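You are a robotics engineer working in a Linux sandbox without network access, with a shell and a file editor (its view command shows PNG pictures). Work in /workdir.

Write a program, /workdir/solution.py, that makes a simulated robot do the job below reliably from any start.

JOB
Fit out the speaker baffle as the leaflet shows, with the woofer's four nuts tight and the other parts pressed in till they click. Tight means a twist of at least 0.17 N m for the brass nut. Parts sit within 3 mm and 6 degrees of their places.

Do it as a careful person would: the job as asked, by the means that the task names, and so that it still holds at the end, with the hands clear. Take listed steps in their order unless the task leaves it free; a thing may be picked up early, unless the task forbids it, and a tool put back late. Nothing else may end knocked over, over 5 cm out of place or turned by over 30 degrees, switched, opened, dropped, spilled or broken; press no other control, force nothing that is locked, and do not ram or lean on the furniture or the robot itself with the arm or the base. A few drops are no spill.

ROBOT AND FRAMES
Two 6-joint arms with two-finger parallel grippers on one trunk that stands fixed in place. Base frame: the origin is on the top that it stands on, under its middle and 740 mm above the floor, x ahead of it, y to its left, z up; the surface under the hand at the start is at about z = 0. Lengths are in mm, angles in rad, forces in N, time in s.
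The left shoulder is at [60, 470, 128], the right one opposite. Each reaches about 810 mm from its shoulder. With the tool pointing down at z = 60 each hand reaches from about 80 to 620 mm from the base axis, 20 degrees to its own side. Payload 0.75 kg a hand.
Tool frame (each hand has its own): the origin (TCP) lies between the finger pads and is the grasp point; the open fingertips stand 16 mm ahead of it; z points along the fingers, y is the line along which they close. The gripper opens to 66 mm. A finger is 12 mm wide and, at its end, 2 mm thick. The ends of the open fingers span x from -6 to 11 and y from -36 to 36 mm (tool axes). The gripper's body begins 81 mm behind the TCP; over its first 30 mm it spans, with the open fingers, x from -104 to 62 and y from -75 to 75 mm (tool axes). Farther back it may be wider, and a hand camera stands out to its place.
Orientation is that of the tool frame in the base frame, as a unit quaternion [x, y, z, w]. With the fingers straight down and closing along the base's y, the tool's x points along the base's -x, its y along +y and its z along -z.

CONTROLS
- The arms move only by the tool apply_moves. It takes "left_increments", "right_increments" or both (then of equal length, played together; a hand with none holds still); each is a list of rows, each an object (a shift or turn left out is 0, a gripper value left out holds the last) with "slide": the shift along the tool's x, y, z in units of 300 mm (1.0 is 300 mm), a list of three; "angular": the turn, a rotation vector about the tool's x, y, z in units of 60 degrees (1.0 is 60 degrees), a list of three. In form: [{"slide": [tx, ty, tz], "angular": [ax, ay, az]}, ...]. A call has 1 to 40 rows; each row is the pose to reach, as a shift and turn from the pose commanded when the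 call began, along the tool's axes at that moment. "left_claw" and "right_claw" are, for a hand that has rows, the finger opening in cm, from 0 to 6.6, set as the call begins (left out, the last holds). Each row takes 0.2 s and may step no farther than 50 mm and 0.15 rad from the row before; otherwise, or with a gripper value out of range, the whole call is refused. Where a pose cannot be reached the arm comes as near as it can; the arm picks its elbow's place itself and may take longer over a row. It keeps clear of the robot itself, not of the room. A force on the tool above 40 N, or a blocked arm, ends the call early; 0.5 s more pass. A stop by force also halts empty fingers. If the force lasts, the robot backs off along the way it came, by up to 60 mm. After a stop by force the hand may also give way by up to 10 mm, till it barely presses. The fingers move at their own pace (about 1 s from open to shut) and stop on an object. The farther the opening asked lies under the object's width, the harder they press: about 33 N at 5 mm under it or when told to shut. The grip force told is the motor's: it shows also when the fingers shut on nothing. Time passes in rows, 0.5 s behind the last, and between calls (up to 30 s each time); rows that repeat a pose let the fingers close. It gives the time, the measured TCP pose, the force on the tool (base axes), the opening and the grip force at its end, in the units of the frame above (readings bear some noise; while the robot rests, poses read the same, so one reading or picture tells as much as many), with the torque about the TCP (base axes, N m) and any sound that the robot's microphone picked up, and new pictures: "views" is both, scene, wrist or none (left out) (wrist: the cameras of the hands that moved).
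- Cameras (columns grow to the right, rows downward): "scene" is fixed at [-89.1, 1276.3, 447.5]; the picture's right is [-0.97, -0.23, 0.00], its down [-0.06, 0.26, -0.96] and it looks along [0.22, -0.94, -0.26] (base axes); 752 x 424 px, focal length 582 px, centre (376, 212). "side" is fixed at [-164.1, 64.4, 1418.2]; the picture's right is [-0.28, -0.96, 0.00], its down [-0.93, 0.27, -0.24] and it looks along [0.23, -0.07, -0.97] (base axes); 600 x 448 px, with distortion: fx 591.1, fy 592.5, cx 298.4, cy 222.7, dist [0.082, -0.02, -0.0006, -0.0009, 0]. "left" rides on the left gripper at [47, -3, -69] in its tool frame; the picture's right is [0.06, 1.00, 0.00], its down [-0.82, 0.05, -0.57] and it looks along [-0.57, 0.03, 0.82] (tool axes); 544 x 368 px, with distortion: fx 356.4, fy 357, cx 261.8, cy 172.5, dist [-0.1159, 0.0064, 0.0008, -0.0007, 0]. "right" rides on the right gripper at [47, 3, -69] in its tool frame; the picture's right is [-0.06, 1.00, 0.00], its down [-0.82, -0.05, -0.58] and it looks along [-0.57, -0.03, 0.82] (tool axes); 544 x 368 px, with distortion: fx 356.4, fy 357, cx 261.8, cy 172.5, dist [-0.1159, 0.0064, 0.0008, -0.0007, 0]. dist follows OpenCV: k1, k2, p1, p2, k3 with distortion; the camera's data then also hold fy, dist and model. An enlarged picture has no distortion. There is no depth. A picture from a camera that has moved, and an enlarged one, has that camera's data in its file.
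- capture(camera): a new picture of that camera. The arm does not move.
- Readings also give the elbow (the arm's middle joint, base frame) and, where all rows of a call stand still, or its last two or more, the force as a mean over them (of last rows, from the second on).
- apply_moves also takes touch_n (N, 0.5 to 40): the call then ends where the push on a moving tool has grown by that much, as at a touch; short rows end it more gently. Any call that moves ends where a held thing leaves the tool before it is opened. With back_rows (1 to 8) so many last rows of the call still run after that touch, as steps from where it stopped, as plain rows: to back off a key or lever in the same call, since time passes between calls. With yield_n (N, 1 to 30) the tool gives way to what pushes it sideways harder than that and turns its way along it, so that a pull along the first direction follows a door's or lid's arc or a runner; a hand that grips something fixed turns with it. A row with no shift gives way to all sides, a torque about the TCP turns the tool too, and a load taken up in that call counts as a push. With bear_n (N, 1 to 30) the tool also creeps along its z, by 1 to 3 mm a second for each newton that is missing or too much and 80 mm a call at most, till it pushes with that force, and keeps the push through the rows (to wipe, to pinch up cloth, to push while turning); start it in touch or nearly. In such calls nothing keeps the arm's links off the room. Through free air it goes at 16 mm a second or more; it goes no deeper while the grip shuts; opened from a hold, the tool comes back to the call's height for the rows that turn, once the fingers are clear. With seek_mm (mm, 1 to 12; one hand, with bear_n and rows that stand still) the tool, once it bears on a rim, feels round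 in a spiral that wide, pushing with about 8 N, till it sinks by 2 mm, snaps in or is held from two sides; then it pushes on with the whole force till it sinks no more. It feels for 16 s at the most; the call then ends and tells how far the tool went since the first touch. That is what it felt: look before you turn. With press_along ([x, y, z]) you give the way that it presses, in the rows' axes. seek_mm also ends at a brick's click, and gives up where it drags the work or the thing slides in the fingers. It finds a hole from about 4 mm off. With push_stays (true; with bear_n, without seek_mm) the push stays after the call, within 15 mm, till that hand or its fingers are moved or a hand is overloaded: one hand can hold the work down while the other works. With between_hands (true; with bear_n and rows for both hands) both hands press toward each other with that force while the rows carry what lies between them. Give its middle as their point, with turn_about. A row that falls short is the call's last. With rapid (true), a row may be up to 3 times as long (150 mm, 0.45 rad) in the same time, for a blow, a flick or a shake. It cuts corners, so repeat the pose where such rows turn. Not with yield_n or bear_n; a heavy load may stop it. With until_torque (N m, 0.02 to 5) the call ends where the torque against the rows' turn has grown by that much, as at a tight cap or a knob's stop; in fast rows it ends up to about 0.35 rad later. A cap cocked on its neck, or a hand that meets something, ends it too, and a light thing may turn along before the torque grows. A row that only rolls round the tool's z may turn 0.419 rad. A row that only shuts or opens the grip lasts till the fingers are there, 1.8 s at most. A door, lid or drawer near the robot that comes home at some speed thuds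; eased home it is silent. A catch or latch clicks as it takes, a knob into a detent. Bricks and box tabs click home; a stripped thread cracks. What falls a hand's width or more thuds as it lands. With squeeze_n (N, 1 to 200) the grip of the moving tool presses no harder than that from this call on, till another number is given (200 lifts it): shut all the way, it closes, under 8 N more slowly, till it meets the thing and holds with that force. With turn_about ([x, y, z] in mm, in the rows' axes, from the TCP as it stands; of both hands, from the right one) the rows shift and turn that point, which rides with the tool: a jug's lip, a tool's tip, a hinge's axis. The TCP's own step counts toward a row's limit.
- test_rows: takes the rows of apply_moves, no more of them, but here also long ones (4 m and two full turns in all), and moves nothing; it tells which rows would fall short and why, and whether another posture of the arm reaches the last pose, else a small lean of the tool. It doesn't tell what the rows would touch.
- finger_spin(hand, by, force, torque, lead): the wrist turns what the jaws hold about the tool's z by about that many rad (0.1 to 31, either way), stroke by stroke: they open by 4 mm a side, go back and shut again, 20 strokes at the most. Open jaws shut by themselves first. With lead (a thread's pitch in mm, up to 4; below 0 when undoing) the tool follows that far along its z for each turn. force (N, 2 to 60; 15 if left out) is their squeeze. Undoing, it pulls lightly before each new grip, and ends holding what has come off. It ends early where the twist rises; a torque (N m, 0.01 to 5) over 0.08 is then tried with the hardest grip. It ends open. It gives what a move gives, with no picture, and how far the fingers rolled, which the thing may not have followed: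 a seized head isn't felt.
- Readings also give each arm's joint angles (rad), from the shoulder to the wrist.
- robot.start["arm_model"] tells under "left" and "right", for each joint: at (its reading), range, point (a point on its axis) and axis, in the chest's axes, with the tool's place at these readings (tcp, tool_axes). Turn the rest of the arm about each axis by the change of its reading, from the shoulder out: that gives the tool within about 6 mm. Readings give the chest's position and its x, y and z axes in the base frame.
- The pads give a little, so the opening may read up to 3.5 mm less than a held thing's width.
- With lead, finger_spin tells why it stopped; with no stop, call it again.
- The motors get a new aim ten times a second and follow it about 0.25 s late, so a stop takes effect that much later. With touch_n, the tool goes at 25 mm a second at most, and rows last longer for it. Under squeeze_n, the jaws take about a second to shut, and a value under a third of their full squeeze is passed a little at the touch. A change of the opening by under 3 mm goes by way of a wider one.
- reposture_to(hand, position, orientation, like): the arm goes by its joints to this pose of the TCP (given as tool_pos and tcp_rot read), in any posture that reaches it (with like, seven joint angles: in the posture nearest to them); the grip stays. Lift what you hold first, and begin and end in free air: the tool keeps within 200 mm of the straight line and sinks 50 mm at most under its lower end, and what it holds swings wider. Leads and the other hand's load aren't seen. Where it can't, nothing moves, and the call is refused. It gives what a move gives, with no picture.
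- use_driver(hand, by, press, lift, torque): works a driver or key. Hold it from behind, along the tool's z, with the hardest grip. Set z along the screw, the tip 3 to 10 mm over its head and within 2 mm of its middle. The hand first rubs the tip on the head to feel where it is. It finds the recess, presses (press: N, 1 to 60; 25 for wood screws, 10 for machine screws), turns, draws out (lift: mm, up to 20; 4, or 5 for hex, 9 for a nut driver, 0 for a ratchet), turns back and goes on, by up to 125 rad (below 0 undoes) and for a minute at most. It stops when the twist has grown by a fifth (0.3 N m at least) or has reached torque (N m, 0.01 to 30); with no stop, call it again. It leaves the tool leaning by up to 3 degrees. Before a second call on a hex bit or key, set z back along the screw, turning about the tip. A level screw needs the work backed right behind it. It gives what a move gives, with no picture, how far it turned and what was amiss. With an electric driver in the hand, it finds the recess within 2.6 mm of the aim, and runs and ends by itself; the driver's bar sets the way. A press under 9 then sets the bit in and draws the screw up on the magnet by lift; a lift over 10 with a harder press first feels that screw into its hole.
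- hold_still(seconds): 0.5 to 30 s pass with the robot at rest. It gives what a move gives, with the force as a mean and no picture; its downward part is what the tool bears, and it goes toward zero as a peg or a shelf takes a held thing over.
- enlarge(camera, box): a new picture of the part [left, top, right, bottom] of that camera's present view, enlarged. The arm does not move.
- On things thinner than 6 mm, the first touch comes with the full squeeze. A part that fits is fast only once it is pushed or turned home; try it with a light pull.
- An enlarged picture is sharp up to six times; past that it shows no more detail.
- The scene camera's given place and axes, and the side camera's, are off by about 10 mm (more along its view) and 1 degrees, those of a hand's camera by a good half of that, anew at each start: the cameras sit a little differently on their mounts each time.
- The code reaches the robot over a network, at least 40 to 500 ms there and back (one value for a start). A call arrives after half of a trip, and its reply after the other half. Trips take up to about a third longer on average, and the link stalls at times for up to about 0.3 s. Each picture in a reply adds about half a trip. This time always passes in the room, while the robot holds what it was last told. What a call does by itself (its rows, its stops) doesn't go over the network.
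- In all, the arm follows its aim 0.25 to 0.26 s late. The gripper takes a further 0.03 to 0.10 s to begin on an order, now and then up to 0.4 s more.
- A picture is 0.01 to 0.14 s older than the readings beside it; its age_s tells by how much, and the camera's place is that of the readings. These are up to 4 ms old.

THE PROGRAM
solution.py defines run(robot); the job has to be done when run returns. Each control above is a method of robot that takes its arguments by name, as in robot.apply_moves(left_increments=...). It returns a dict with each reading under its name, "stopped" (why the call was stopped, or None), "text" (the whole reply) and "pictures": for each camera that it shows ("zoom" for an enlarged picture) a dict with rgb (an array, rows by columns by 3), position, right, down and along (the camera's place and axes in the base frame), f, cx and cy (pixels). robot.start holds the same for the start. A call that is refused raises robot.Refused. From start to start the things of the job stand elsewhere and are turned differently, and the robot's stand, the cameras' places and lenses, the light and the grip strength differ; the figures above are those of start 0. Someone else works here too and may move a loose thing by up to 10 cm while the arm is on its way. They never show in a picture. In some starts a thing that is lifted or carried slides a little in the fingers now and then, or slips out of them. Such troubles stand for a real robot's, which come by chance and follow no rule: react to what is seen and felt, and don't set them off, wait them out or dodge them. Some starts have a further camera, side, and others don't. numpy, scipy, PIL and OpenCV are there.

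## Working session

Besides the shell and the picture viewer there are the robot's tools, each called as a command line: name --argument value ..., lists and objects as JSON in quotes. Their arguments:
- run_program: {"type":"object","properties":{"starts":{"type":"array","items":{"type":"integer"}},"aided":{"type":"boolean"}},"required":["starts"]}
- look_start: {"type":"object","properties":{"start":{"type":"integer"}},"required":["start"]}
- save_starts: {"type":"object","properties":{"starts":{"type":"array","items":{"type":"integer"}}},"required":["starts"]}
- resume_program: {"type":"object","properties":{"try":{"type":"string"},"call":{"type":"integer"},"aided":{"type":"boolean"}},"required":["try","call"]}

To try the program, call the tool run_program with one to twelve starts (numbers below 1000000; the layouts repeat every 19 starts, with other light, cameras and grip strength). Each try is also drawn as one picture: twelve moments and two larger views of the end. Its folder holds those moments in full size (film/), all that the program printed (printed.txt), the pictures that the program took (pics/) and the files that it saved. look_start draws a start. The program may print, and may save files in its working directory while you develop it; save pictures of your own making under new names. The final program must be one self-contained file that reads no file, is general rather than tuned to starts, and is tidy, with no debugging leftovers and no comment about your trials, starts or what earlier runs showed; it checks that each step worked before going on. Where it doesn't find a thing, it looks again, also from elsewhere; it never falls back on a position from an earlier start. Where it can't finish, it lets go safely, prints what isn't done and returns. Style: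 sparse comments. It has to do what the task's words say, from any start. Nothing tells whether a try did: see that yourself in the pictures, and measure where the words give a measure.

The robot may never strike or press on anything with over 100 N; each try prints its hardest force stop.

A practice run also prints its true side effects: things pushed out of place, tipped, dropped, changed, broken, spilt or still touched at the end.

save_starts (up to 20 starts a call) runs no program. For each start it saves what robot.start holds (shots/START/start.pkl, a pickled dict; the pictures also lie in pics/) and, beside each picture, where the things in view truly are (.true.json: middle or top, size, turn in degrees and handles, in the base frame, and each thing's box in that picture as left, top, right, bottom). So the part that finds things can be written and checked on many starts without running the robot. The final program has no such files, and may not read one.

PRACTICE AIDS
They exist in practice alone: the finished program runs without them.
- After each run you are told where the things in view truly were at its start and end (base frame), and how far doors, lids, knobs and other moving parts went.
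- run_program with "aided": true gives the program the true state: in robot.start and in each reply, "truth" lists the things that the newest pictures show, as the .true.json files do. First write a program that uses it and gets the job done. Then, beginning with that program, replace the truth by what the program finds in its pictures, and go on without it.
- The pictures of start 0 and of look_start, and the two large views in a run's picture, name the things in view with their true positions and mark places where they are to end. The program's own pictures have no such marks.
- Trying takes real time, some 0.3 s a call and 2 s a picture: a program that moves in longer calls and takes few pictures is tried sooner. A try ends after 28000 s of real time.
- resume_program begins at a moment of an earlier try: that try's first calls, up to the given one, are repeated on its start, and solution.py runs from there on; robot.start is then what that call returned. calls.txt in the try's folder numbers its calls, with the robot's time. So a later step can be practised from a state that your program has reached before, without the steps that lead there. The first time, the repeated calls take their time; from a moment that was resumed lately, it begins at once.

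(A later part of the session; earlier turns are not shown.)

```bash
cd /workdir; cat src/f_arm.py src/g_bench.py
```

```text
TIP, OPEN = 15.7, 66.0
DOWN = np.diag([-1.0, 1.0, -1.0])
HOUSING = [(x, y, z) for x, z in ((-106, -95), (-118, -118), (-85, -105), (-60, -112), (-85, -140)) for y in (-24, 0, 24)]
BODY = np.array(HOUSING + [(x, y, z) for x, z in ((50, -72), (62, -85), (50, -98)) for y in (-12, 12)]
                + [(x, y, z) for x in (-35, 0, 28) for y in (-75, -40, 0, 40, 75) for z in (-81, -105)], float)


class Setback(Exception):
    """A step went wrong and is to be tried anew."""


class Astray(Setback):
    """The baffle is not where it was."""


def aim(yaw, lean=0.0):
    """A tool orientation: a lean above zero lifts the camera's side."""
    return spin(UP * yaw) @ DOWN @ spin(EY * lean)


def finger_points(opening, side, depths, margin=0.0):
    return np.array([(x, side * y, TIP + margin - d) for d in depths
                     for x in (-1 - 0.37 * d - margin, 3, 8.8 + 0.2 * d + margin)
                     for y in (opening / 2 + 0.06 * d - margin, opening / 2 + 1.9 + 0.44 * d + margin)])


@functools.cache
def gripper_points(opening):
    depths = (0, 4, 9, 15, 22, 30, 40, 52, 65)
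    return np.vstack([finger_points(opening, -1, depths), finger_points(opening, 1, depths), BODY])


def finger_shape(opening):
    shape = Shape()
    for side in (-1, 1):
        y = opening / 2 - 0.1
        near, far, outer = vec(8.8, y, TIP), vec(-1, y, TIP), vec(8.8, y + 1.9, TIP)
        for a, b in ((near, far), (far, far + vec(-13, 3.5, -35)), (outer, outer + vec(4.4, 9.7, -22))):
            shape.line((a + (b - a) * 0.1) * (1, side, 1), (a + (b - a) * 0.9) * (1, side, 1), 1.2)
    return shape


def increments(poses):
    return [{'slide': (pose.p / 300).tolist(), 'angular': (rotvec_of(pose.R) / (60 * DEG)).tolist()} for pose in poses]


class Arm:
    """Moves one arm by its true, calibrated tool pose."""

    SLACK = vec(3.2, 14, 8, 2.2, 4.5, 3.2) * 1e-3
    STIFFNESS = vec(100, 250, 250, 30, 60, 10) * 1e3
    # Errors: base shift (3), joint offsets (6), sag of elbow and wrist, camera shift (3) and turn (3).
    TYPICAL = np.r_[np.zeros(9), 0.1 * DEG, 0.15 * DEG, np.zeros(6)]
    SPREAD = np.r_[1, 1, 1.5, vec(1, 0.5, 0.6, 2, 2, 2.5, 0.08, 0.25) * DEG, 5, 5, 6, np.full(3, 0.4 * DEG)]

    def __init__(self, robot, side):
        self.robot, self.side = robot, side
        self.linkage = Linkage(robot.start['arm_model'][side], vec(*robot.start['chest position']))
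        self.errors, self.prior, self.trust = self.TYPICAL.copy(), self.TYPICAL.copy(), np.diag(self.SPREAD ** -2)
        self.lag, self.load, self.held, self.snaps, self.pops = np.zeros(6), None, None, 0, 0
        self.read(robot.start)
        self.lens = picture = robot.start['pictures'][side]
        axes = Rotation.from_matrix(np.column_stack([picture['right'], picture['down'], picture['along']]))
        self.mount = self.linkage.forward(self.q).inv() @ Pose(axes.as_matrix(), picture['position'])

    def read(self, reply):
        self.q = np.array(reply[self.side + '_joint angles'])[Linkage.JOINTS] * self.linkage.signs
        finer = self.linkage.inverse(Pose(self.linkage.forward(self.q).R, reply[self.side + '_tool_pos']))
        if finer is not None and np.abs(finer - self.q).max() < 0.01:
            self.q = finer
        self.opening, self.borne = reply[self.side + '_grip_width'], reply[self.side + '_contact_force'][2]

    def bend(self, q, errors):
        elbow, wrist, axes, tool = self.linkage.links(q)
        hand = (wrist + tool.p) / 2
        moments = [np.cross(0.4 * (wrist - elbow) + hand - elbow, -UP), np.cross(hand - wrist, -UP)]
        torques = 9.81e-3 * vec(0, 0, moments[0] @ axes[2], moments[1] @ axes[3], moments[1] @ axes[4], 0)
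        return errors[3:9] + torques * errors[[9, 9, 9, 10, 10, 10]]

    def tool_at(self, q, errors=None):
        errors = self.errors if errors is None else errors
        return self.linkage.forward(q + self.bend(q, errors)).shifted(errors[:3])

    def camera_at(self, q, errors=None):
        errors = self.errors if errors is None else errors
        return self.tool_at(q, errors) @ self.mount.nudged(errors[11:])

    @property
    def tool(self):
        return self.tool_at(self.q)

    @property
    def eye(self):
        return self.mount.nudged(self.errors[11:])

    def solve(self, tool, margin=0.0):
        q = self.linkage.inverse(tool.shifted(-self.errors[:3]), margin)
        return None if q is None else q - self.bend(q, self.errors)

    def reaches(self, tool):
        """Whether the arm gets there with some play left, and clear of itself."""
        tool = tool.shifted(-self.errors[:3])
        q = self.linkage.inverse(tool, 0.1)
        if q is None or q[4] < 0.25 or q[2] - self.linkage.crank < 0.25 or abs(q[3]) > 1.5:
            return False
        elbow, wrist, _, _ = self.linkage.links(q)
        points = tool @ BODY
        for a, b in ((self.linkage.shoulder, elbow), (elbow, wrist)):
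            nearest = a + np.outer(np.clip((points - a) @ (b - a) / norm(b - a) ** 2, 0, 1), b - a)
            if np.linalg.norm(points - nearest, axis=1).min() < 55:
                return False
        return True

    def span(self, points):
        """How far out from the shoulder the points lie."""
        return np.linalg.norm((points - self.linkage.shoulder)[..., :2], axis=-1)

    def overload(self, tool, part):
        """By how much the shoulder reaches out too far to lift the part; only the woofer weighs enough."""
        lever = self.span(tool.p - 0.73 * self.linkage.hand * tool.axis)
        return lever - 520 if part and part.kind is WOOFER else -math.inf

    def call(self, control, **args):
        try:
            reply = getattr(self.robot, control)(**args)
        except self.robot.Refused as refusal:
            log('REFUSED', refusal)
            raise Setback(str(refusal)) from None
        heard = reply.get('heard') or ''
        self.snaps, self.pops = self.snaps + heard.count('snap'), self.pops + heard.count('pop')
        return reply

    def rows(self, poses, claw=None, turn=0.145, **args):
        """Moves through poses given from the commanded one, in steps that the robot takes."""
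        rows = []
        for a, b in zip([Pose()] + poses, poses):
            step = b.minus(a)
            n = math.ceil(max(norm(step[:3]) / 48, norm(step[3:]) / turn, 1))
            rows += [a.nudged(step * i / n) for i in range(1, n + 1)]
        args[self.side + '_increments'] = increments(rows)
        if claw is not None:
            args[self.side + '_claw'] = min(claw, OPEN) / 10
        reply = self.call('apply_moves', **args)
        self.read(reply)
        return reply

    def relative(self, aims):
        """The poses of these joint aims, seen from the commanded one; lag is how far that lies beyond the readings."""
        back = self.linkage.forward(self.q + self.lag).inv()
        return [back @ self.linkage.forward(q) for q in aims]

    def admits(self, tool):
        """Asks the robot whether it lets the hand come that near to its base, and a little nearer."""
        tool = tool.shifted(unit((self.linkage.shoulder - tool.p) * (1, 1, 0)) * 3)
        way = [self.solve(tool.shifted(UP * up - tool.axis * back)) for up, back in ((50, 40), (0, 40), (0, 0))]
        if any(q is None for q in way):
            return False
        way = [self.q + (way[0] - self.q) * s for s in (0.25, 0.5, 0.75)] + way
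        return 'short' not in self.call('test_rows', **{self.side + '_increments': increments(self.relative(way))})['text']

    def command(self, aims, **args):
        reply = self.rows(self.relative(aims), **args)
        self.lag = aims[-1] - self.q
        if reply['stopped'] or 'out of reach' in reply['text'] or 'bear_n' in args:
            self.lag = np.zeros(6)
        return reply

    def play(self, path, rest=0, bear=None, **args):
        """Runs through joint readings, leading each joint by its dead band; in touch, it bears down with that force more."""
        start, q, lag, aims = self.q, self.q, np.clip(self.lag, -self.SLACK, self.SLACK), []
        for goal in path:
            moves = np.abs(goal - q) > 0.0008
            lag, q = np.where(moves, np.sign(goal - q) * self.SLACK, lag), np.where(moves, goal, q)
            aims.append(q + lag + self.strain(bear or 0))
        reply = self.command(aims + aims[-1:] * rest, **args)
        if reply['stopped']:
            raise Setback('the %s hand was stopped' % self.side)
        if 'out of reach' in reply['text']:
            if norm(self.tool.p - self.tool_at(q).p) > 4:
                raise Setback('the %s hand fell short' % self.side)
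        elif bear is None:
            self.lag = np.where(np.abs(self.q - start) > 0.0025, lag, np.clip(self.lag, -self.SLACK, self.SLACK))

    def joints(self, tool):
        q = self.solve(tool)
        if q is None:
            raise Setback('the %s hand cannot reach there' % self.side)
        return q

    def route(self, start, goal, stride):
        """Joint readings along a straight line."""
        step = goal.minus(start)
        n = math.ceil(max(norm(step[:3]) / stride, norm(step[3:]) / 0.1, 1))
        return [self.joints(start.nudged(step * i / n)) for i in range(1, n + 1)]

    def follow(self, path, rest=1, **args):
        steps = []
        for a, b in zip([self.q] + path, path):
            step = self.linkage.forward(b).minus(self.linkage.forward(a))
            n = math.ceil(max(norm(step[:3]) / 40, norm(step[3:]) / 0.125, 1))
            steps += [a + (b - a) * i / n for i in range(1, n + 1)]
        for i in range(0, len(steps), 32):
            self.play(steps[i:i + 32], rest if i + 32 >= len(steps) else 0, **args)

    def line(self, goal, stride=20, **args):
        self.follow(self.route(self.tool, goal, stride), **args)

    def settle(self, goal, within=1.2, upright=0.5):
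        """Corrects the pose till it is near the goal, and tells how near."""
        for tries_left in range(4, -1, -1):
            miss = goal.minus(self.tool)
            gap = norm(miss[:3] * (1, 1, upright))
            if not tries_left or self.borne > 12 or (gap < within and norm(miss[3:]) < 0.012):
                return gap
            self.line(goal, 8)

    def bulk(self):
        """Points of the gripper and its load, in the tool's frame."""
        points = gripper_points(OPEN)
        return np.vstack([points, self.held @ self.load.kind.shape.points[::3]]) if self.load else points

    def lowest(self, tool):
        return (tool @ self.bulk())[:, 2].min()

    def raised(self, tool, level):
        """The pose lifted to clear that level, and drawn in as far as the reach asks."""
        tool = tool.shifted(UP * max(0, level - self.lowest(tool)))
        inward = unit((self.linkage.shoulder - tool.p) * (1, 1, 0))
        for pull in range(0, 120, 5):
            q = self.solve(tool.shifted(inward * pull))
            if q is not None and q[2] - self.linkage.crank > 0.15:
                return tool.shifted(inward * pull)
        return tool

    def crossing(self, goal, level, bow):
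        """Joint readings on the way up to that level, across in a bow, and down to the goal."""
        start = self.tool
        a, b = self.raised(start, level), self.raised(goal, level)
        qa, qb = self.joints(a), self.joints(b)

        def way(n):
            return [self.tool_at(qa + (qb - qa) * s).shifted(EX * bow * math.sin(math.pi * s)) for s in np.linspace(0, 1, n + 1)]

        n = math.ceil(10 * max(max(norm(v.p - u.p) / 38, norm(v.minus(u)[3:]) / 0.12, 0.1) for u, v in itertools.pairwise(way(10))))
        return (self.route(start, a, 25) if a.p[2] > start.p[2] + 1 else [],
                [self.joints(self.raised(tool, level)) for tool in way(n)[1:]],
                self.route(b, goal, 22) if b.p[2] > goal.p[2] + 1 else [])

    def roll(self, to, stride, wait, **args):
        """Turns the last joint alone; tells whether the call was stopped."""
        start = self.q + self.lag
        by = to - start[5]
        n = math.ceil(abs(by) / stride)
        reply = self.rows([Pose()] * wait + [Pose(spin(UP * by * i / n)) for i in range(1, n + 1)], turn=0.415, **args)
        self.lag = np.zeros(6) if reply['stopped'] else np.r_[start[:5], to] - self.q
        return reply['stopped'] or ''

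    def strain(self, force):
        """How far the joints give under a force straight down."""
        elbow, wrist, axes, tool = self.linkage.links(self.q + self.bend(self.q, self.errors))
        pivots = np.array([self.linkage.shoulder] * 2 + [elbow] + [wrist] * 3)
        return (np.cross(tool.p - pivots, -UP * force) * axes).sum(1) / self.STIFFNESS

    def push(self, force):
        strain = self.strain(force)
        self.command([self.q + strain + np.clip(strain * 3, -self.SLACK, self.SLACK)] * 2)

    def descend(self, goal, guided):
        """Creeps down over the goal and yields the force that it meets; it steers till it is at the guided height."""
        self.play([0.7 * self.q + 0.3 * self.joints(goal.shifted(UP * (self.tool.p[2] - goal.p[2] - 9)))])
        friction, met = [], 0
        for _ in range(50):
            height = self.tool.p[2] - goal.p[2]
            here = self.joints(goal.shifted(UP * height))
            step = self.strain(3.5) if met > 3 else self.joints(goal.shifted(UP * (height - 1.5))) - here
            free = height > guided and met < 3
            if self.command([self.q + self.lag + step + 0.3 * free * (here - self.q)])['stopped']:
                raise Setback('the %s hand was stopped' % self.side)
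            if free or not friction:
                friction.append(self.borne)
            met = self.borne - np.median(friction)
            log('  crept', self.tool.p - goal.p, 'met', met, felt(self))
            yield met
            if self.borne > 32:
                return

    def relax(self, **args):
        self.command([self.q + np.clip(self.lag, -self.SLACK, self.SLACK) / 2], **args)

    def feel_in(self):
        down = -UP @ self.linkage.forward(self.q).R
        self.command([self.q + self.lag] * 5, bear_n=9, seek_mm=4, press_along=down.tolist())

    def grip(self, opening):
        self.command([self.q + self.lag], claw=opening)

    def view(self, picture, q=None, opening=None):
        q = self.q if q is None else q
        view = View(picture, self.camera_at(q))
        for side in (-1, 1):
            view.cover(self.tool_at(q) @ finger_points(opening or self.opening, side, np.arange(0, 65, 8), 0.8))
        trace(self, view, q)
        return view

    def picture(self):
        return self.call('capture', camera=self.side)['pictures'][self.side]

    def look(self, points=None):
        """A new picture, enlarged to the given points."""
        if points is not None:
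            whole = View(self.lens, self.camera_at(self.q))
            pixels = np.clip(whole.pixels(points), 0, whole.size)
            size = whole.size * np.clip((np.ptp(pixels, axis=0) / whole.size).max(), 0.2, 1)
            if size[0] < 0.7 * whole.size[0]:
                corner = np.clip((pixels.min(0) + pixels.max(0) - size) / 2, 0, whole.size - size)
                reply = self.call('enlarge', camera=self.side, box=np.r_[corner, corner + size].round().astype(int).tolist())
                return self.view(reply['pictures']['zoom'])
        return self.view(self.picture())

    def viewpoint(self, point, R, distance, rise=6 * DEG):
        """The tool pose from which the camera sees the point a little above the fingers."""
        return Pose(R, point - R @ (self.eye @ (vec(0, -math.sin(rise), math.cos(rise)) * distance)))

    def find_fingers(self, pictures):
        """Tells from the open fingers' outline how the camera sits."""
        view = View(dict(self.lens, rgb=np.mean([p['rgb'] for p in pictures], axis=0)), self.mount)
        shape = finger_shape(OPEN)
        shade = cv2.GaussianBlur(np.log(view.rgb.max(2).astype(np.float32) + 8), (0, 0), 2)
        shifts = np.array(list(itertools.product(np.arange(-15, 16, 1.5), np.arange(-12, 13, 1.5), np.arange(-18, 19, 2))))
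        pixels = view.pixels(shape.points)
        across = (view.pixels(shape.points + shape.tangents) - pixels)[:, ::-1] * (1, -1)
        middles = view.pixels(vec(3, 36, TIP - 10) * np.c_[np.ones(len(pixels)), np.sign(shape.points[:, 1]), np.ones(len(pixels))])
        across *= 4 * np.sign(((pixels - middles) * across).sum(1, keepdims=True)) / np.linalg.norm(across, axis=1, keepdims=True)
        pixels = view.pixels(shape.points + shifts[:, None])
        contrast = np.clip(view.sample(shade, pixels + across) - view.sample(shade, pixels - across), -1, 0.7).mean(1)
        trust = trust_of(self.SPREAD[11:14], self.SPREAD[14:] / DEG)
        fit = view.fit([(shape, Pose())], Pose(p=shifts[contrast.argmax()]), (8, 5, 3, 3), trust, prior=Pose())
        lever = np.eye(6)
        lever[:3, 3:] = np.cross(self.mount.p, np.eye(3)).T
        self.prior[11:] = self.errors[11:] = (fit.pose.inv() @ self.mount).minus(self.mount)
        self.trust[11:, 11:] = trust + lever.T @ np.linalg.inv(np.linalg.inv(fit.info + trust) + np.linalg.inv(trust_of(0.4, 0.3))) @ lever


Sight = namedtuple('Sight', 'arm q seen weight')


def sight_of(arm, q, view, fit):
    """A measure of the baffle's pose relative to the camera, for the calibration."""
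    spread = np.linalg.inv(fit.info + trust_of(50, 20)) * 2 + np.linalg.inv(trust_of(0.5, 0.1))
    return Sight(arm, q, view.pose.inv() @ fit.pose, np.linalg.cholesky(np.linalg.inv(spread)).T)


def calibrate(arms, sights, guess):
    """Finds the arms' errors from sights of the resting baffle; gives its pose."""
    roots = [np.linalg.cholesky(arm.trust).T for arm in arms]

    def misfit(x):
        errors = dict(zip(arms, x[3:].reshape(len(arms), -1)))
        place = flat(x[0], x[1], BOARD_TOP, x[2])
        return np.concatenate([root @ (errors[arm] - arm.prior) for arm, root in zip(arms, roots)]
                              + [s.weight @ (s.arm.camera_at(s.q, errors[s.arm]) @ s.seen).minus(place) for s in sights])

    x = np.concatenate([guess.p[:2], [guess.yaw]] + [arm.errors for arm in arms])
    scale = np.concatenate([[5, 5, 0.02]] + [Arm.SPREAD] * len(arms))
    for loss in ('linear', 'soft_l1'):
        x = optimize.least_squares(misfit, x, x_scale=scale, loss=loss, f_scale=2, max_nfev=12).x
    log('misfit', np.abs(misfit(x)).mean(), np.abs(misfit(x)).max())
    if np.abs(misfit(x)).mean() > 3:
        raise Setback('the sights of the baffle disagree')
    for arm, errors in zip(arms, x[3:].reshape(len(arms), -1)):
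        arm.errors = errors
    return flat(x[0], x[1], BOARD_TOP, x[2])


COMPASS = np.array([(math.cos(a), math.sin(a), 0) for a in np.arange(12) * math.pi / 6] + [(0, 0, 0)])


def attitudes(kind, fineness=5):
    """The orientations in which a part comes to rest."""
    step = min(15 * DEG, fineness / kind.size)
    for tilt in kind.rests:
        turns = [0] if tilt % 180 == 0 and not kind.period else np.arange(0, math.pi / 2 if kind is WOOFER else 2 * math.pi, step)
        yield from (spin(UP * turn) @ spin(EX * tilt * DEG) for turn in turns)


def resting(kind, R, x, y, ground):
    """The pose with that orientation whose middle lies over x, y."""
    middle = R[:, 2] * kind.height / 2
    return Pose(R, (x - middle[0], y - middle[1], ground - (kind.shape.points @ R[2]).min()))


def untwisted(kind, pose):
    """The same pose of a round part, with its y axis level."""
    if kind.period:
        return pose
    return Pose(spin(UP * math.atan2(pose.axis[1], pose.axis[0])) @ spin(EY * pose.tilt), pose.p)


class Bench:
    """What is known of the things on the bench."""

    def __init__(self, arms):
        self.parts, self.board, self.baffle, self.leaflet = [], None, None, None
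        self.fixtures, self.guards, self.tubs = Shape().rod(55, 0, 400, (-10, 0)), Shape(), Shape()
        for arm in arms:
            self.fixtures.rod(100, 0, 9, arm.linkage.shoulder[:2]).rod(65, 0, 170, arm.linkage.shoulder[:2])
            self.guards.rod(116, -50, 85, arm.linkage.shoulder[:2])
        for x in (-493, 493):
            self.tubs.block((92, 168), 0, 84, (x, 205)).block((80, 115), 84, 165, (x, 235))

    @property
    def things(self):
        return self.parts + [thing for thing in (self.baffle, self.board) if thing]

    @property
    def fitted(self):
        return [part for part in self.parts if part.seat]

    @property
    def assembly(self):
        return BAFFLE.alone + [(part.kind.shape, part.seat) for part in self.fitted if part.kind is not NUT]

    def loose(self, kind):
        return [part for part in self.parts if part.kind is kind and not part.seat]

    def carrier(self, slot):
        return next(thing for thing in self.fitted + [self.baffle] if thing.kind is slot.carrier)

    def move_baffle(self, pose):
        self.baffle.pose = pose
        for part in self.fitted:
            part.pose = pose @ part.seat

    def around(self, point, reach, skip=()):
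        return [thing for thing in self.things
                if thing not in skip and norm((thing.middle - point)[:2]) < thing.kind.radius + reach]

    def screens(self, point, skip):
        return [(thing.kind.shape, thing.pose) for thing in self.around(point, 200, [self.board, *skip])]

    def ground(self, points):
        """The height of the surface under each point."""
        plates, height = [(part, BOARD_TOP + PANEL) for part in self.fitted if part.kind in (WOOFER, CROSSOVER)], 0.0
        for thing, foot in [(self.board, 0), (self.baffle, BOARD_TOP)] + plates:
            box = thing.kind.shape.blocks[0]
            height = np.where((np.abs(thing.pose.inv() @ points)[..., :2] < box[3:5]).all(-1), foot + box[5], height)
        return height

    def lay_board(self, pose):
        """Until it is seen, the leaflet is taken to stand close behind the board."""
        self.board = Thing(BOARD, pose)
        self.leaflet = Thing(LEAFLET, pose @ Pose(spin(EX * -30 * DEG), (0, 150, 2)))

    def leeway(self, points):
        """Each point's gap from the walls, the tubs and the leaflet."""
        if not self.board:
            return np.min([570 - np.abs(points[:, 1]), 430 + 0.57 * points[:, 2] - points[:, 0], points[:, 2] - 150], axis=0)
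        local = self.board.pose.inv() @ points
        return np.min([750 - np.abs(local[:, 0]), self.tubs.distance(local),
                       LEAFLET.shape.distance(self.leaflet.pose.inv() @ points) - 3], axis=0)

    def room(self, points, skip=None):
        """The least gap between these points and anything else."""
        gaps = [points[:, 2].min(), self.fixtures.distance(points).min(), self.leeway(points).min()]
        for thing in self.around(points[0], 170, [skip]):
            gaps.append(thing.kind.shape.distance(thing.pose.inv() @ points).min())
        return min(gaps)

    def pinch(self, tool):
        """How far the gripper reaches into the space that the robot keeps free around its bases."""
        return -self.guards.distance(tool @ gripper_points(OPEN)).min()

    def clearance(self, arm, tool, opening=OPEN, skip=None):
        """The room that the hand has in that pose; below zero where it cannot be there."""
        if not arm.reaches(tool) or self.leeway(arm.linkage.links(arm.solve(tool))[0][None])[0] < 10:
            return -1
        return self.room(tool @ gripper_points(min(opening, OPEN)), skip)

    def holds(self, points):
        """At which of these places a part may lie."""
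        points = points * (1, 1, 0) + UP * 12
        x, y, _ = (self.board.pose.inv() @ points).T
        return (np.abs(x) < 600) & (y < 290) & (points[:, 0] > -40) & (self.leeway(points) > 4) & (self.fixtures.distance(points) > 8)

    def area(self, cell):
        grid = self.board.pose @ np.array(list(itertools.product(np.arange(-560, 561, cell), np.arange(-360, 241, cell), [12.0])))
        return grid[self.holds(grid)]

    def spots(self, thing, arm):
        """Free, flat places within the arm's reach where a part can be set down."""
        size = thing.kind.size
        spots = self.area(20 if size < 40 else 12)
        heights, span = self.ground(spots[:, None] + COMPASS * min(size + 12, 38)), arm.span(spots)
        spots[:, 2] = heights.max(1)
        spots = spots[(np.ptp(heights, axis=1) == 0) & (spots[:, 2] <= BOARD_TOP) & (spots[:, 0] > 90) & (span > 220) & (span < 575)]
        return [spot for spot in spots if self.room(spot + COMPASS * min(size + 25, 60) + UP * 12, thing) > 2]

    def takes(self, thing, pose):
        """Whether a part set down in that pose has room all round."""
        low, high = Thing(thing.kind, pose).bounds(0)[[0, -1]]
        xs, ys = (np.linspace(a, b, math.ceil((b - a) / 20) + 1) for a, b in zip(low[:2], high[:2]))
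        return self.room(np.array(list(itertools.product(xs, ys, [low[2] + 12]))), thing) > 8
```

```bash
cd /workdir; cat src/h_plan.py src/i_hands.py
```

```text
Pick = namedtuple('Pick', 'cost arm grasp width opening lean')
Plan = namedtuple('Plan', 'cost arm grasp width opening goal final')


def cheapest(plans):
    return min((plan for plan in plans if plan.cost < math.inf), key=lambda plan: plan.cost, default=None)


class Planner:
    """Chooses the arm and grasp for a part, and whether it goes straight to its slot or is first set down."""

    LEANS = (0, -12, 12, -24, 24, -40, 40, -50, 50, -65, 65, -90, 90, -128, 128, -140, 140, 180)

    def __init__(self, bench, arms):
        self.bench, self.arms, self.failed = bench, arms, []

    def effort(self, arm, tool, opening, skip):
        """How awkward that pose of the tool is."""
        if tool.axis[2] > -0.45 or (room := self.bench.clearance(arm, tool, opening, skip)) < 0.5:
            return math.inf
        pinch, overload = self.bench.pinch(tool), arm.overload(tool, skip)
        if pinch > 25 or overload > 20 or self.bench.clearance(arm, tool.shifted(UP * 15 - tool.axis * 35), opening, skip) < 0.5:
            return math.inf
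        q, leeway = arm.solve(tool), self.bench.leeway(tool @ gripper_points(min(opening, OPEN))).min()
        repeats = sum(norm(tool.minus(other) * (1, 1, 1, 60, 60, 60)) < 25 for other in self.failed)
        return (3 / min(room, 8) + np.interp(pinch, (-7, 3, 25), (0, 4, 6)) + np.interp(overload, (-45, 0, 20), (0, 2.2, 7))
                + max(20 - leeway, 0) / 15 + 1.5 * repeats + 0.2 * abs(q[5]) + 0.3 * abs(q[3]) + 0.45 / (q[2] - arm.linkage.crank) ** 2)

    def lifted(self, part, grasp, width):
        """The grasp, raised till the open fingertips clear what the part lies on."""
        lowest = min((part.pose @ grasp @ finger_points(width + 14, side, [0]))[:, 2].min() for side in (-1, 1))
        return grasp.shifted(part.pose.R[2] * max(0, part.bounds(0)[:, 2].min() + 2 - lowest))

    def grasp(self, part, turn, width, lean):
        """The tool's pose in the part's frame."""
        kind, R = part.kind, aim(turn * DEG, lean * DEG)
        if abs(lean) <= 24:
            bite = min(kind.height - kind.tips - abs(lean) * 0.1, 24) / 2
            return Pose(R, UP * (kind.tips + abs(lean) * 0.1 + bite) - R @ vec(2, 0, TIP - bite))
        middle = UP * (kind.height * 1.2 + kind.tips) / 2.2
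        return self.lifted(part, Pose(R, middle - R @ vec(3, 0, TIP - min(kind.height * 0.35, 9))), width)

    def grasps(self, part):
        """Grasps across the part's axis and, if it lies on its side, by its ends; each with the jaws' width and its lean."""
        kind, axis = part.kind, part.pose.axis
        for (turn, width), lean in itertools.product(kind.grips, self.LEANS):
            slope = abs(part.pose.R[2] @ aim(turn * DEG)[:, 1])
            if slope < (0.55 if abs(lean) <= 24 else 0.3) and (width != 12 or abs(lean) <= 12):
                yield self.grasp(part, turn, width, lean), width, lean
        if abs(axis[2]) < 0.3 and kind.height < 45:
            for side, lean in itertools.product((-1, 1), (0, -20, 20)):
                R = aim(math.atan2(axis[1], axis[0]) + side * math.pi / 2, lean * DEG)
                grasp = part.pose.inv() @ Pose(R, part.middle - R @ vec(3, 0, TIP - 4))
                yield self.lifted(part, grasp, kind.height), kind.height, 90

    def picks(self, part):
        """The best pick of each family that leads to the same choice of placings."""
        picks, best = [], {}
        for (grasp, width, lean), arm in itertools.product(self.grasps(part), self.arms):
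            shifts = (0, -10, 10) if part.kind is RESISTOR and width < 40 else (0,)
            for shift, gap in itertools.product(shifts, (14, 7)):
                tool = part.pose @ grasp.shifted(EX * shift)
                effort = self.effort(arm, tool, width + gap, part)
                cost = (effort + min(abs(lean), 36) / 15 + abs(tool.R[2, 1]) * (1 if abs(lean) <= 24 else 4)
                        + (width == 40) + 1.5 * (gap < 14) + 0.15 * abs(shift))
                picks.append(Pick(cost, arm, grasp.shifted(EX * shift), width, width + gap, lean))
                if effort < 2 or not arm.reaches(tool):
                    break
        for pick in sorted(picks, key=lambda pick: pick.cost):
            tool, turn = part.pose @ pick.grasp, math.atan2(pick.grasp.R[1, 1], pick.grasp.R[0, 1]) + 0.01
            family = pick.arm, pick.lean, pick.width, round(turn % part.kind.period / DEG) if part.kind.period else 0
            if pick.cost < math.inf and family not in best and (self.bench.pinch(tool) < -15 or pick.arm.admits(tool)):
                best[family] = pick
        return list(best.values())

    def placing(self, pick, part, goals, frame=None):
        """The best of these goals for a part held so; they are final if they are given in a carrier's frame."""
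        efforts = [self.effort(pick.arm, (frame or Pose()) @ goal @ pick.grasp, pick.width + 10, part) for goal in goals]
        return Plan(pick.cost + min(efforts), *pick[1:5], goals[np.argmin(efforts)], frame is not None)

    def fitting(self, pick, part, slot):
        turns = np.arange(0, 2 * math.pi - 0.01, part.kind.period or 15 * DEG)
        return self.placing(pick, part, [slot.place @ flat(0, 0, 0, turn) for turn in turns], self.bench.carrier(slot).pose)

    def direct(self, part, slot, picks):
        plans = [self.fitting(pick, part, slot) for pick in picks if abs(pick.lean) <= (12 if part.kind is NUT else 24)]
        return cheapest(plans)

    def plan(self, part, slot):
        picks = self.picks(part)
        direct = self.direct(part, slot, picks)
        if direct and direct.cost < 4.5:
            return direct
        ease = {arm: min(self.fitting(Pick(abs(lean) / 15, arm, self.grasp(part, turn, width, lean), width, OPEN, lean), part, slot).cost
                         for turn, width in part.kind.grips[:2] for lean in ((0,) if part.kind is NUT else (0, -12, 12)))
                for arm in self.arms}
        finisher = min(ease, key=ease.get)
        relay = self.relay(part, picks, finisher, self.bench.carrier(slot).pose @ slot.place.p)
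        if direct and (not relay or direct.cost < relay.cost + ease[finisher]):
            return direct
        if not relay:
            raise Setback('there is no way to grasp the %s' % part.kind.name)
        return relay

    def relay(self, part, picks, finisher, target):
        """Stands the part up, or else lays it down, within reach of the arm that is to fit it."""
        kind, plans = part.kind, []
        spots = sorted(self.bench.spots(part, finisher), key=lambda spot: norm(spot - part.middle) + 0.7 * norm(spot - target)
                       + 2 * max(0, spot[0] - target[0] + 60) + 3 * max(0, finisher.span(spot) - 480))
        for standing in (True, False):
            if any(plan.cost < 7 for plan in plans):
                break
            for pick in [pick for pick in picks if (abs(pick.lean) <= 50) == standing][:4]:
                closing = pick.grasp.R[:, 1]
                tipped = np.eye(3) if standing else part.pose.R if abs(closing[2]) > 0.9 else spin(closing * -np.sign(pick.lean) * math.pi / 2)
                near = [spot for spot in spots if 200 < pick.arm.span(spot) < 560][:120]
                for rank, spot in enumerate(near[::len(near) // 15 + 1]):
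                    goals = [resting(kind, spin(UP * yaw) @ tipped, *spot) for yaw in np.arange(12) * 30 * DEG]
                    goals = [goal for goal in goals if self.bench.takes(part, goal) and (standing or self.raisable(pick.arm, part, goal))]
                    if goals:
                        plan = self.placing(pick, part, goals)
                        plans.append(plan._replace(cost=plan.cost + 0.1 * rank + 2.5 * (not standing)))
                        if plan.cost < pick.cost + 1.4:
                            break
        return cheapest(plans)

    def raisable(self, arm, part, pose):
        """Whether a part laid down like this can be stood up from there."""
        laid = Thing(part.kind, untwisted(part.kind, pose))
        tools = [(laid.pose @ self.grasp(laid, turn, width, -50), width) for turn, width in part.kind.grips]
        return any(abs(tool.R[2, 1]) < 0.12 and self.effort(arm, tool, width + 14, part) < 3.5 for tool, width in tools)

    def touch(self, part, point, opening):
        """The arm and the upright pose that best bring the fingertips to a point of a fitted part."""
        turns = [turn * DEG for turn, width in part.kind.grips if width == part.kind.grips[0][1]]
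        tools = [part.pose @ Pose(aim(turn), point - aim(turn) @ vec(4, 0, TIP)) for turn in turns]
        choices = [(self.effort(arm, tool, opening, part), arm, tool) for arm in self.arms for tool in tools]
        cost, arm, tool = min(choices, key=lambda choice: choice[0])
        if cost == math.inf:
            raise Setback('the %s is out of reach' % part.kind.name)
        return arm, tool


Shot = namedtuple('Shot', 'arm q picture')


class Hands:
    """Brings one hand at a time over the bench, to work or to look."""

    def __init__(self, arms, bench):
        self.arms, self.bench, self.out = arms, bench, list(arms)

    def travel(self, arm, goal, **args):
        """Goes there by the straightest and lowest way that has room."""
        step = goal.minus(arm.tool)
        if norm(step[:2]) < 25 and norm(step[3:]) < 0.2:
            return arm.line(goal, rest=2, **args)
        best, path = -math.inf, None
        for bow, level in itertools.product((0, 70, -70, 140), range(85 if self.bench.parts else 165, 246, 40)):
            with contextlib.suppress(Setback):
                up, across, down = arm.crossing(goal, level, bow)
                room = min(min(self.bench.room(tool @ arm.bulk(), arm.load), 25 - arm.overload(tool, arm.load))
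                           for tool in map(arm.tool_at, across))
                if room > best + 2:
                    best, path = room, up + across + down
            if best > 14:
                break
        if best < 0:
            raise Setback('the %s hand has no way there' % arm.side)
        arm.follow(path, rest=2, **args)

    def park(self, arm):
        self.travel(arm, Pose(aim(0, 20 * DEG), arm.linkage.shoulder * (1, 0.93, 0) + (210, 0, 250)), claw=OPEN)
        self.out.remove(arm)

    def go(self, arm, goal, **args):
        for other in [other for other in self.out if other is not arm]:
            self.park(other)
        self.out = [arm]
        self.travel(arm, goal, **args)

    def shoot(self, arm, tools):
        """Takes a picture from each pose, the nearest first."""
        tools, shots = list(tools), []
        while tools:
            tool = min(tools, key=lambda tool: np.abs((arm.solve(tool) - arm.q) * (1.5, 1, 1, 1, 1, 1)).max())
            tools.remove(tool)
            with contextlib.suppress(Setback):
                self.go(arm, tool, claw=OPEN)
                shots.append(Shot(arm, arm.q, arm.picture()))
        return shots

    def stations(self, arm, heights):
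        """Poses from which the hand's camera looks down on the bench."""
        for heading, radius, roll, lean, z in itertools.product(
                np.arange(-135, 136, 15) * DEG, range(140, 541, 80), (0, 90, -90, 150, -150), (10, 28), heights):
            R = aim(heading + roll * DEG, lean * DEG)
            eye = arm.linkage.shoulder * (1, 1, 0) + (radius * math.cos(heading), radius * math.sin(heading), z)
            tool = Pose(R, eye - R @ arm.eye.p)
            if eye[0] > 60 and self.bench.clearance(arm, tool) > 25:
                yield tool

    def coverage(self, points, times, heights):
        """For each arm, poses that together show each point so many times."""
        choices, seen, ease = [], [], []
        for arm in self.arms:
            view = arm.view(arm.lens, opening=OPEN)
            view.blind = cv2.dilate(view.blind, np.ones((41, 41)))
            for tool in self.stations(arm, heights):
                view.pose = tool @ arm.eye
                rays = view.pose.p - points
                choices.append((arm, tool))
                seen.append(view.sees(view.pixels(points), 22) & (np.hypot(*rays[:, :2].T) < 0.8 * rays[:, 2]))
                ease.append(1 / (1 + 0.25 * abs(arm.solve(tool)[5])))
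        seen, ease, need = np.array(seen, np.float32), np.array(ease), np.full(len(points), float(times))
        chosen = {arm: [] for arm in self.arms}
        while (gain := seen @ need ** 2 * ease).max() > 0.012 * len(points):
            arm, tool = choices[gain.argmax()]
            chosen[arm].append(tool)
            need = np.maximum(need - seen[gain.argmax()], 0)
            ease *= [other is not arm or norm(pose.minus(tool) * (1, 1, 1, 60, 60, 60)) > 70 for other, pose in choices]
        return chosen

    def circle(self, arm, point):
        """Four poses that show the point from postures as unlike as can be."""
        tools = [arm.viewpoint(point, aim(yaw * DEG, lean * DEG), distance)
                 for yaw, lean, distance in itertools.product(range(0, 360, 30), (-25, -5, 15, 35), (240, 320, 400))]
        postures = [(tool, arm.solve(tool)) for tool in tools if arm.lowest(tool) > 125 and self.bench.clearance(arm, tool) > 30]
        postures = sorted([p for p in postures if abs(p[1][5]) < 2.2], key=lambda p: norm(p[0].p - point))[:60]
        chosen = sorted(postures, key=lambda p: norm(p[1] - arm.q))[:1]
        for _ in range(3 if chosen else 0):
            chosen.append(max(postures, key=lambda p: min(norm((p[1] - q) * (2, 2, 2, 1, 1, 0.5)) for _, q in chosen)))
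        return [tool for tool, _ in chosen]

    def outlook(self, arm, thing, like=None, slant=20 * DEG):
        """The best pose for a close look at a part; like is the orientation to keep near."""
        distance = 125 + 1.5 * thing.kind.size
        choices = [aim(yaw * DEG, lean * DEG) for yaw, lean in itertools.product(range(-180, 180, 20), range(-36, 37, 12))]
        found = []
        for R, far in itertools.product(choices + ([] if like is None else [like]), (0, 70)):
            tool = arm.viewpoint(thing.middle, R, distance + far, 12 * DEG)
            steep = angle_between(tool @ arm.eye.p - thing.middle, UP)
            if steep < 50 * DEG and arm.reaches(tool):
                turn = abs(arm.solve(tool)[5]) * 0.2 if like is None else norm(rotvec_of(R @ like.T)) * 0.5
                found.append((abs(steep - slant) + turn + far / 100, tool))
        tools = (tool for _, tool in sorted(found, key=lambda f: f[0]))
        return next((tool for tool in tools if self.bench.clearance(arm, tool) > 12 and self.bench.pinch(tool) < -8), None)
```

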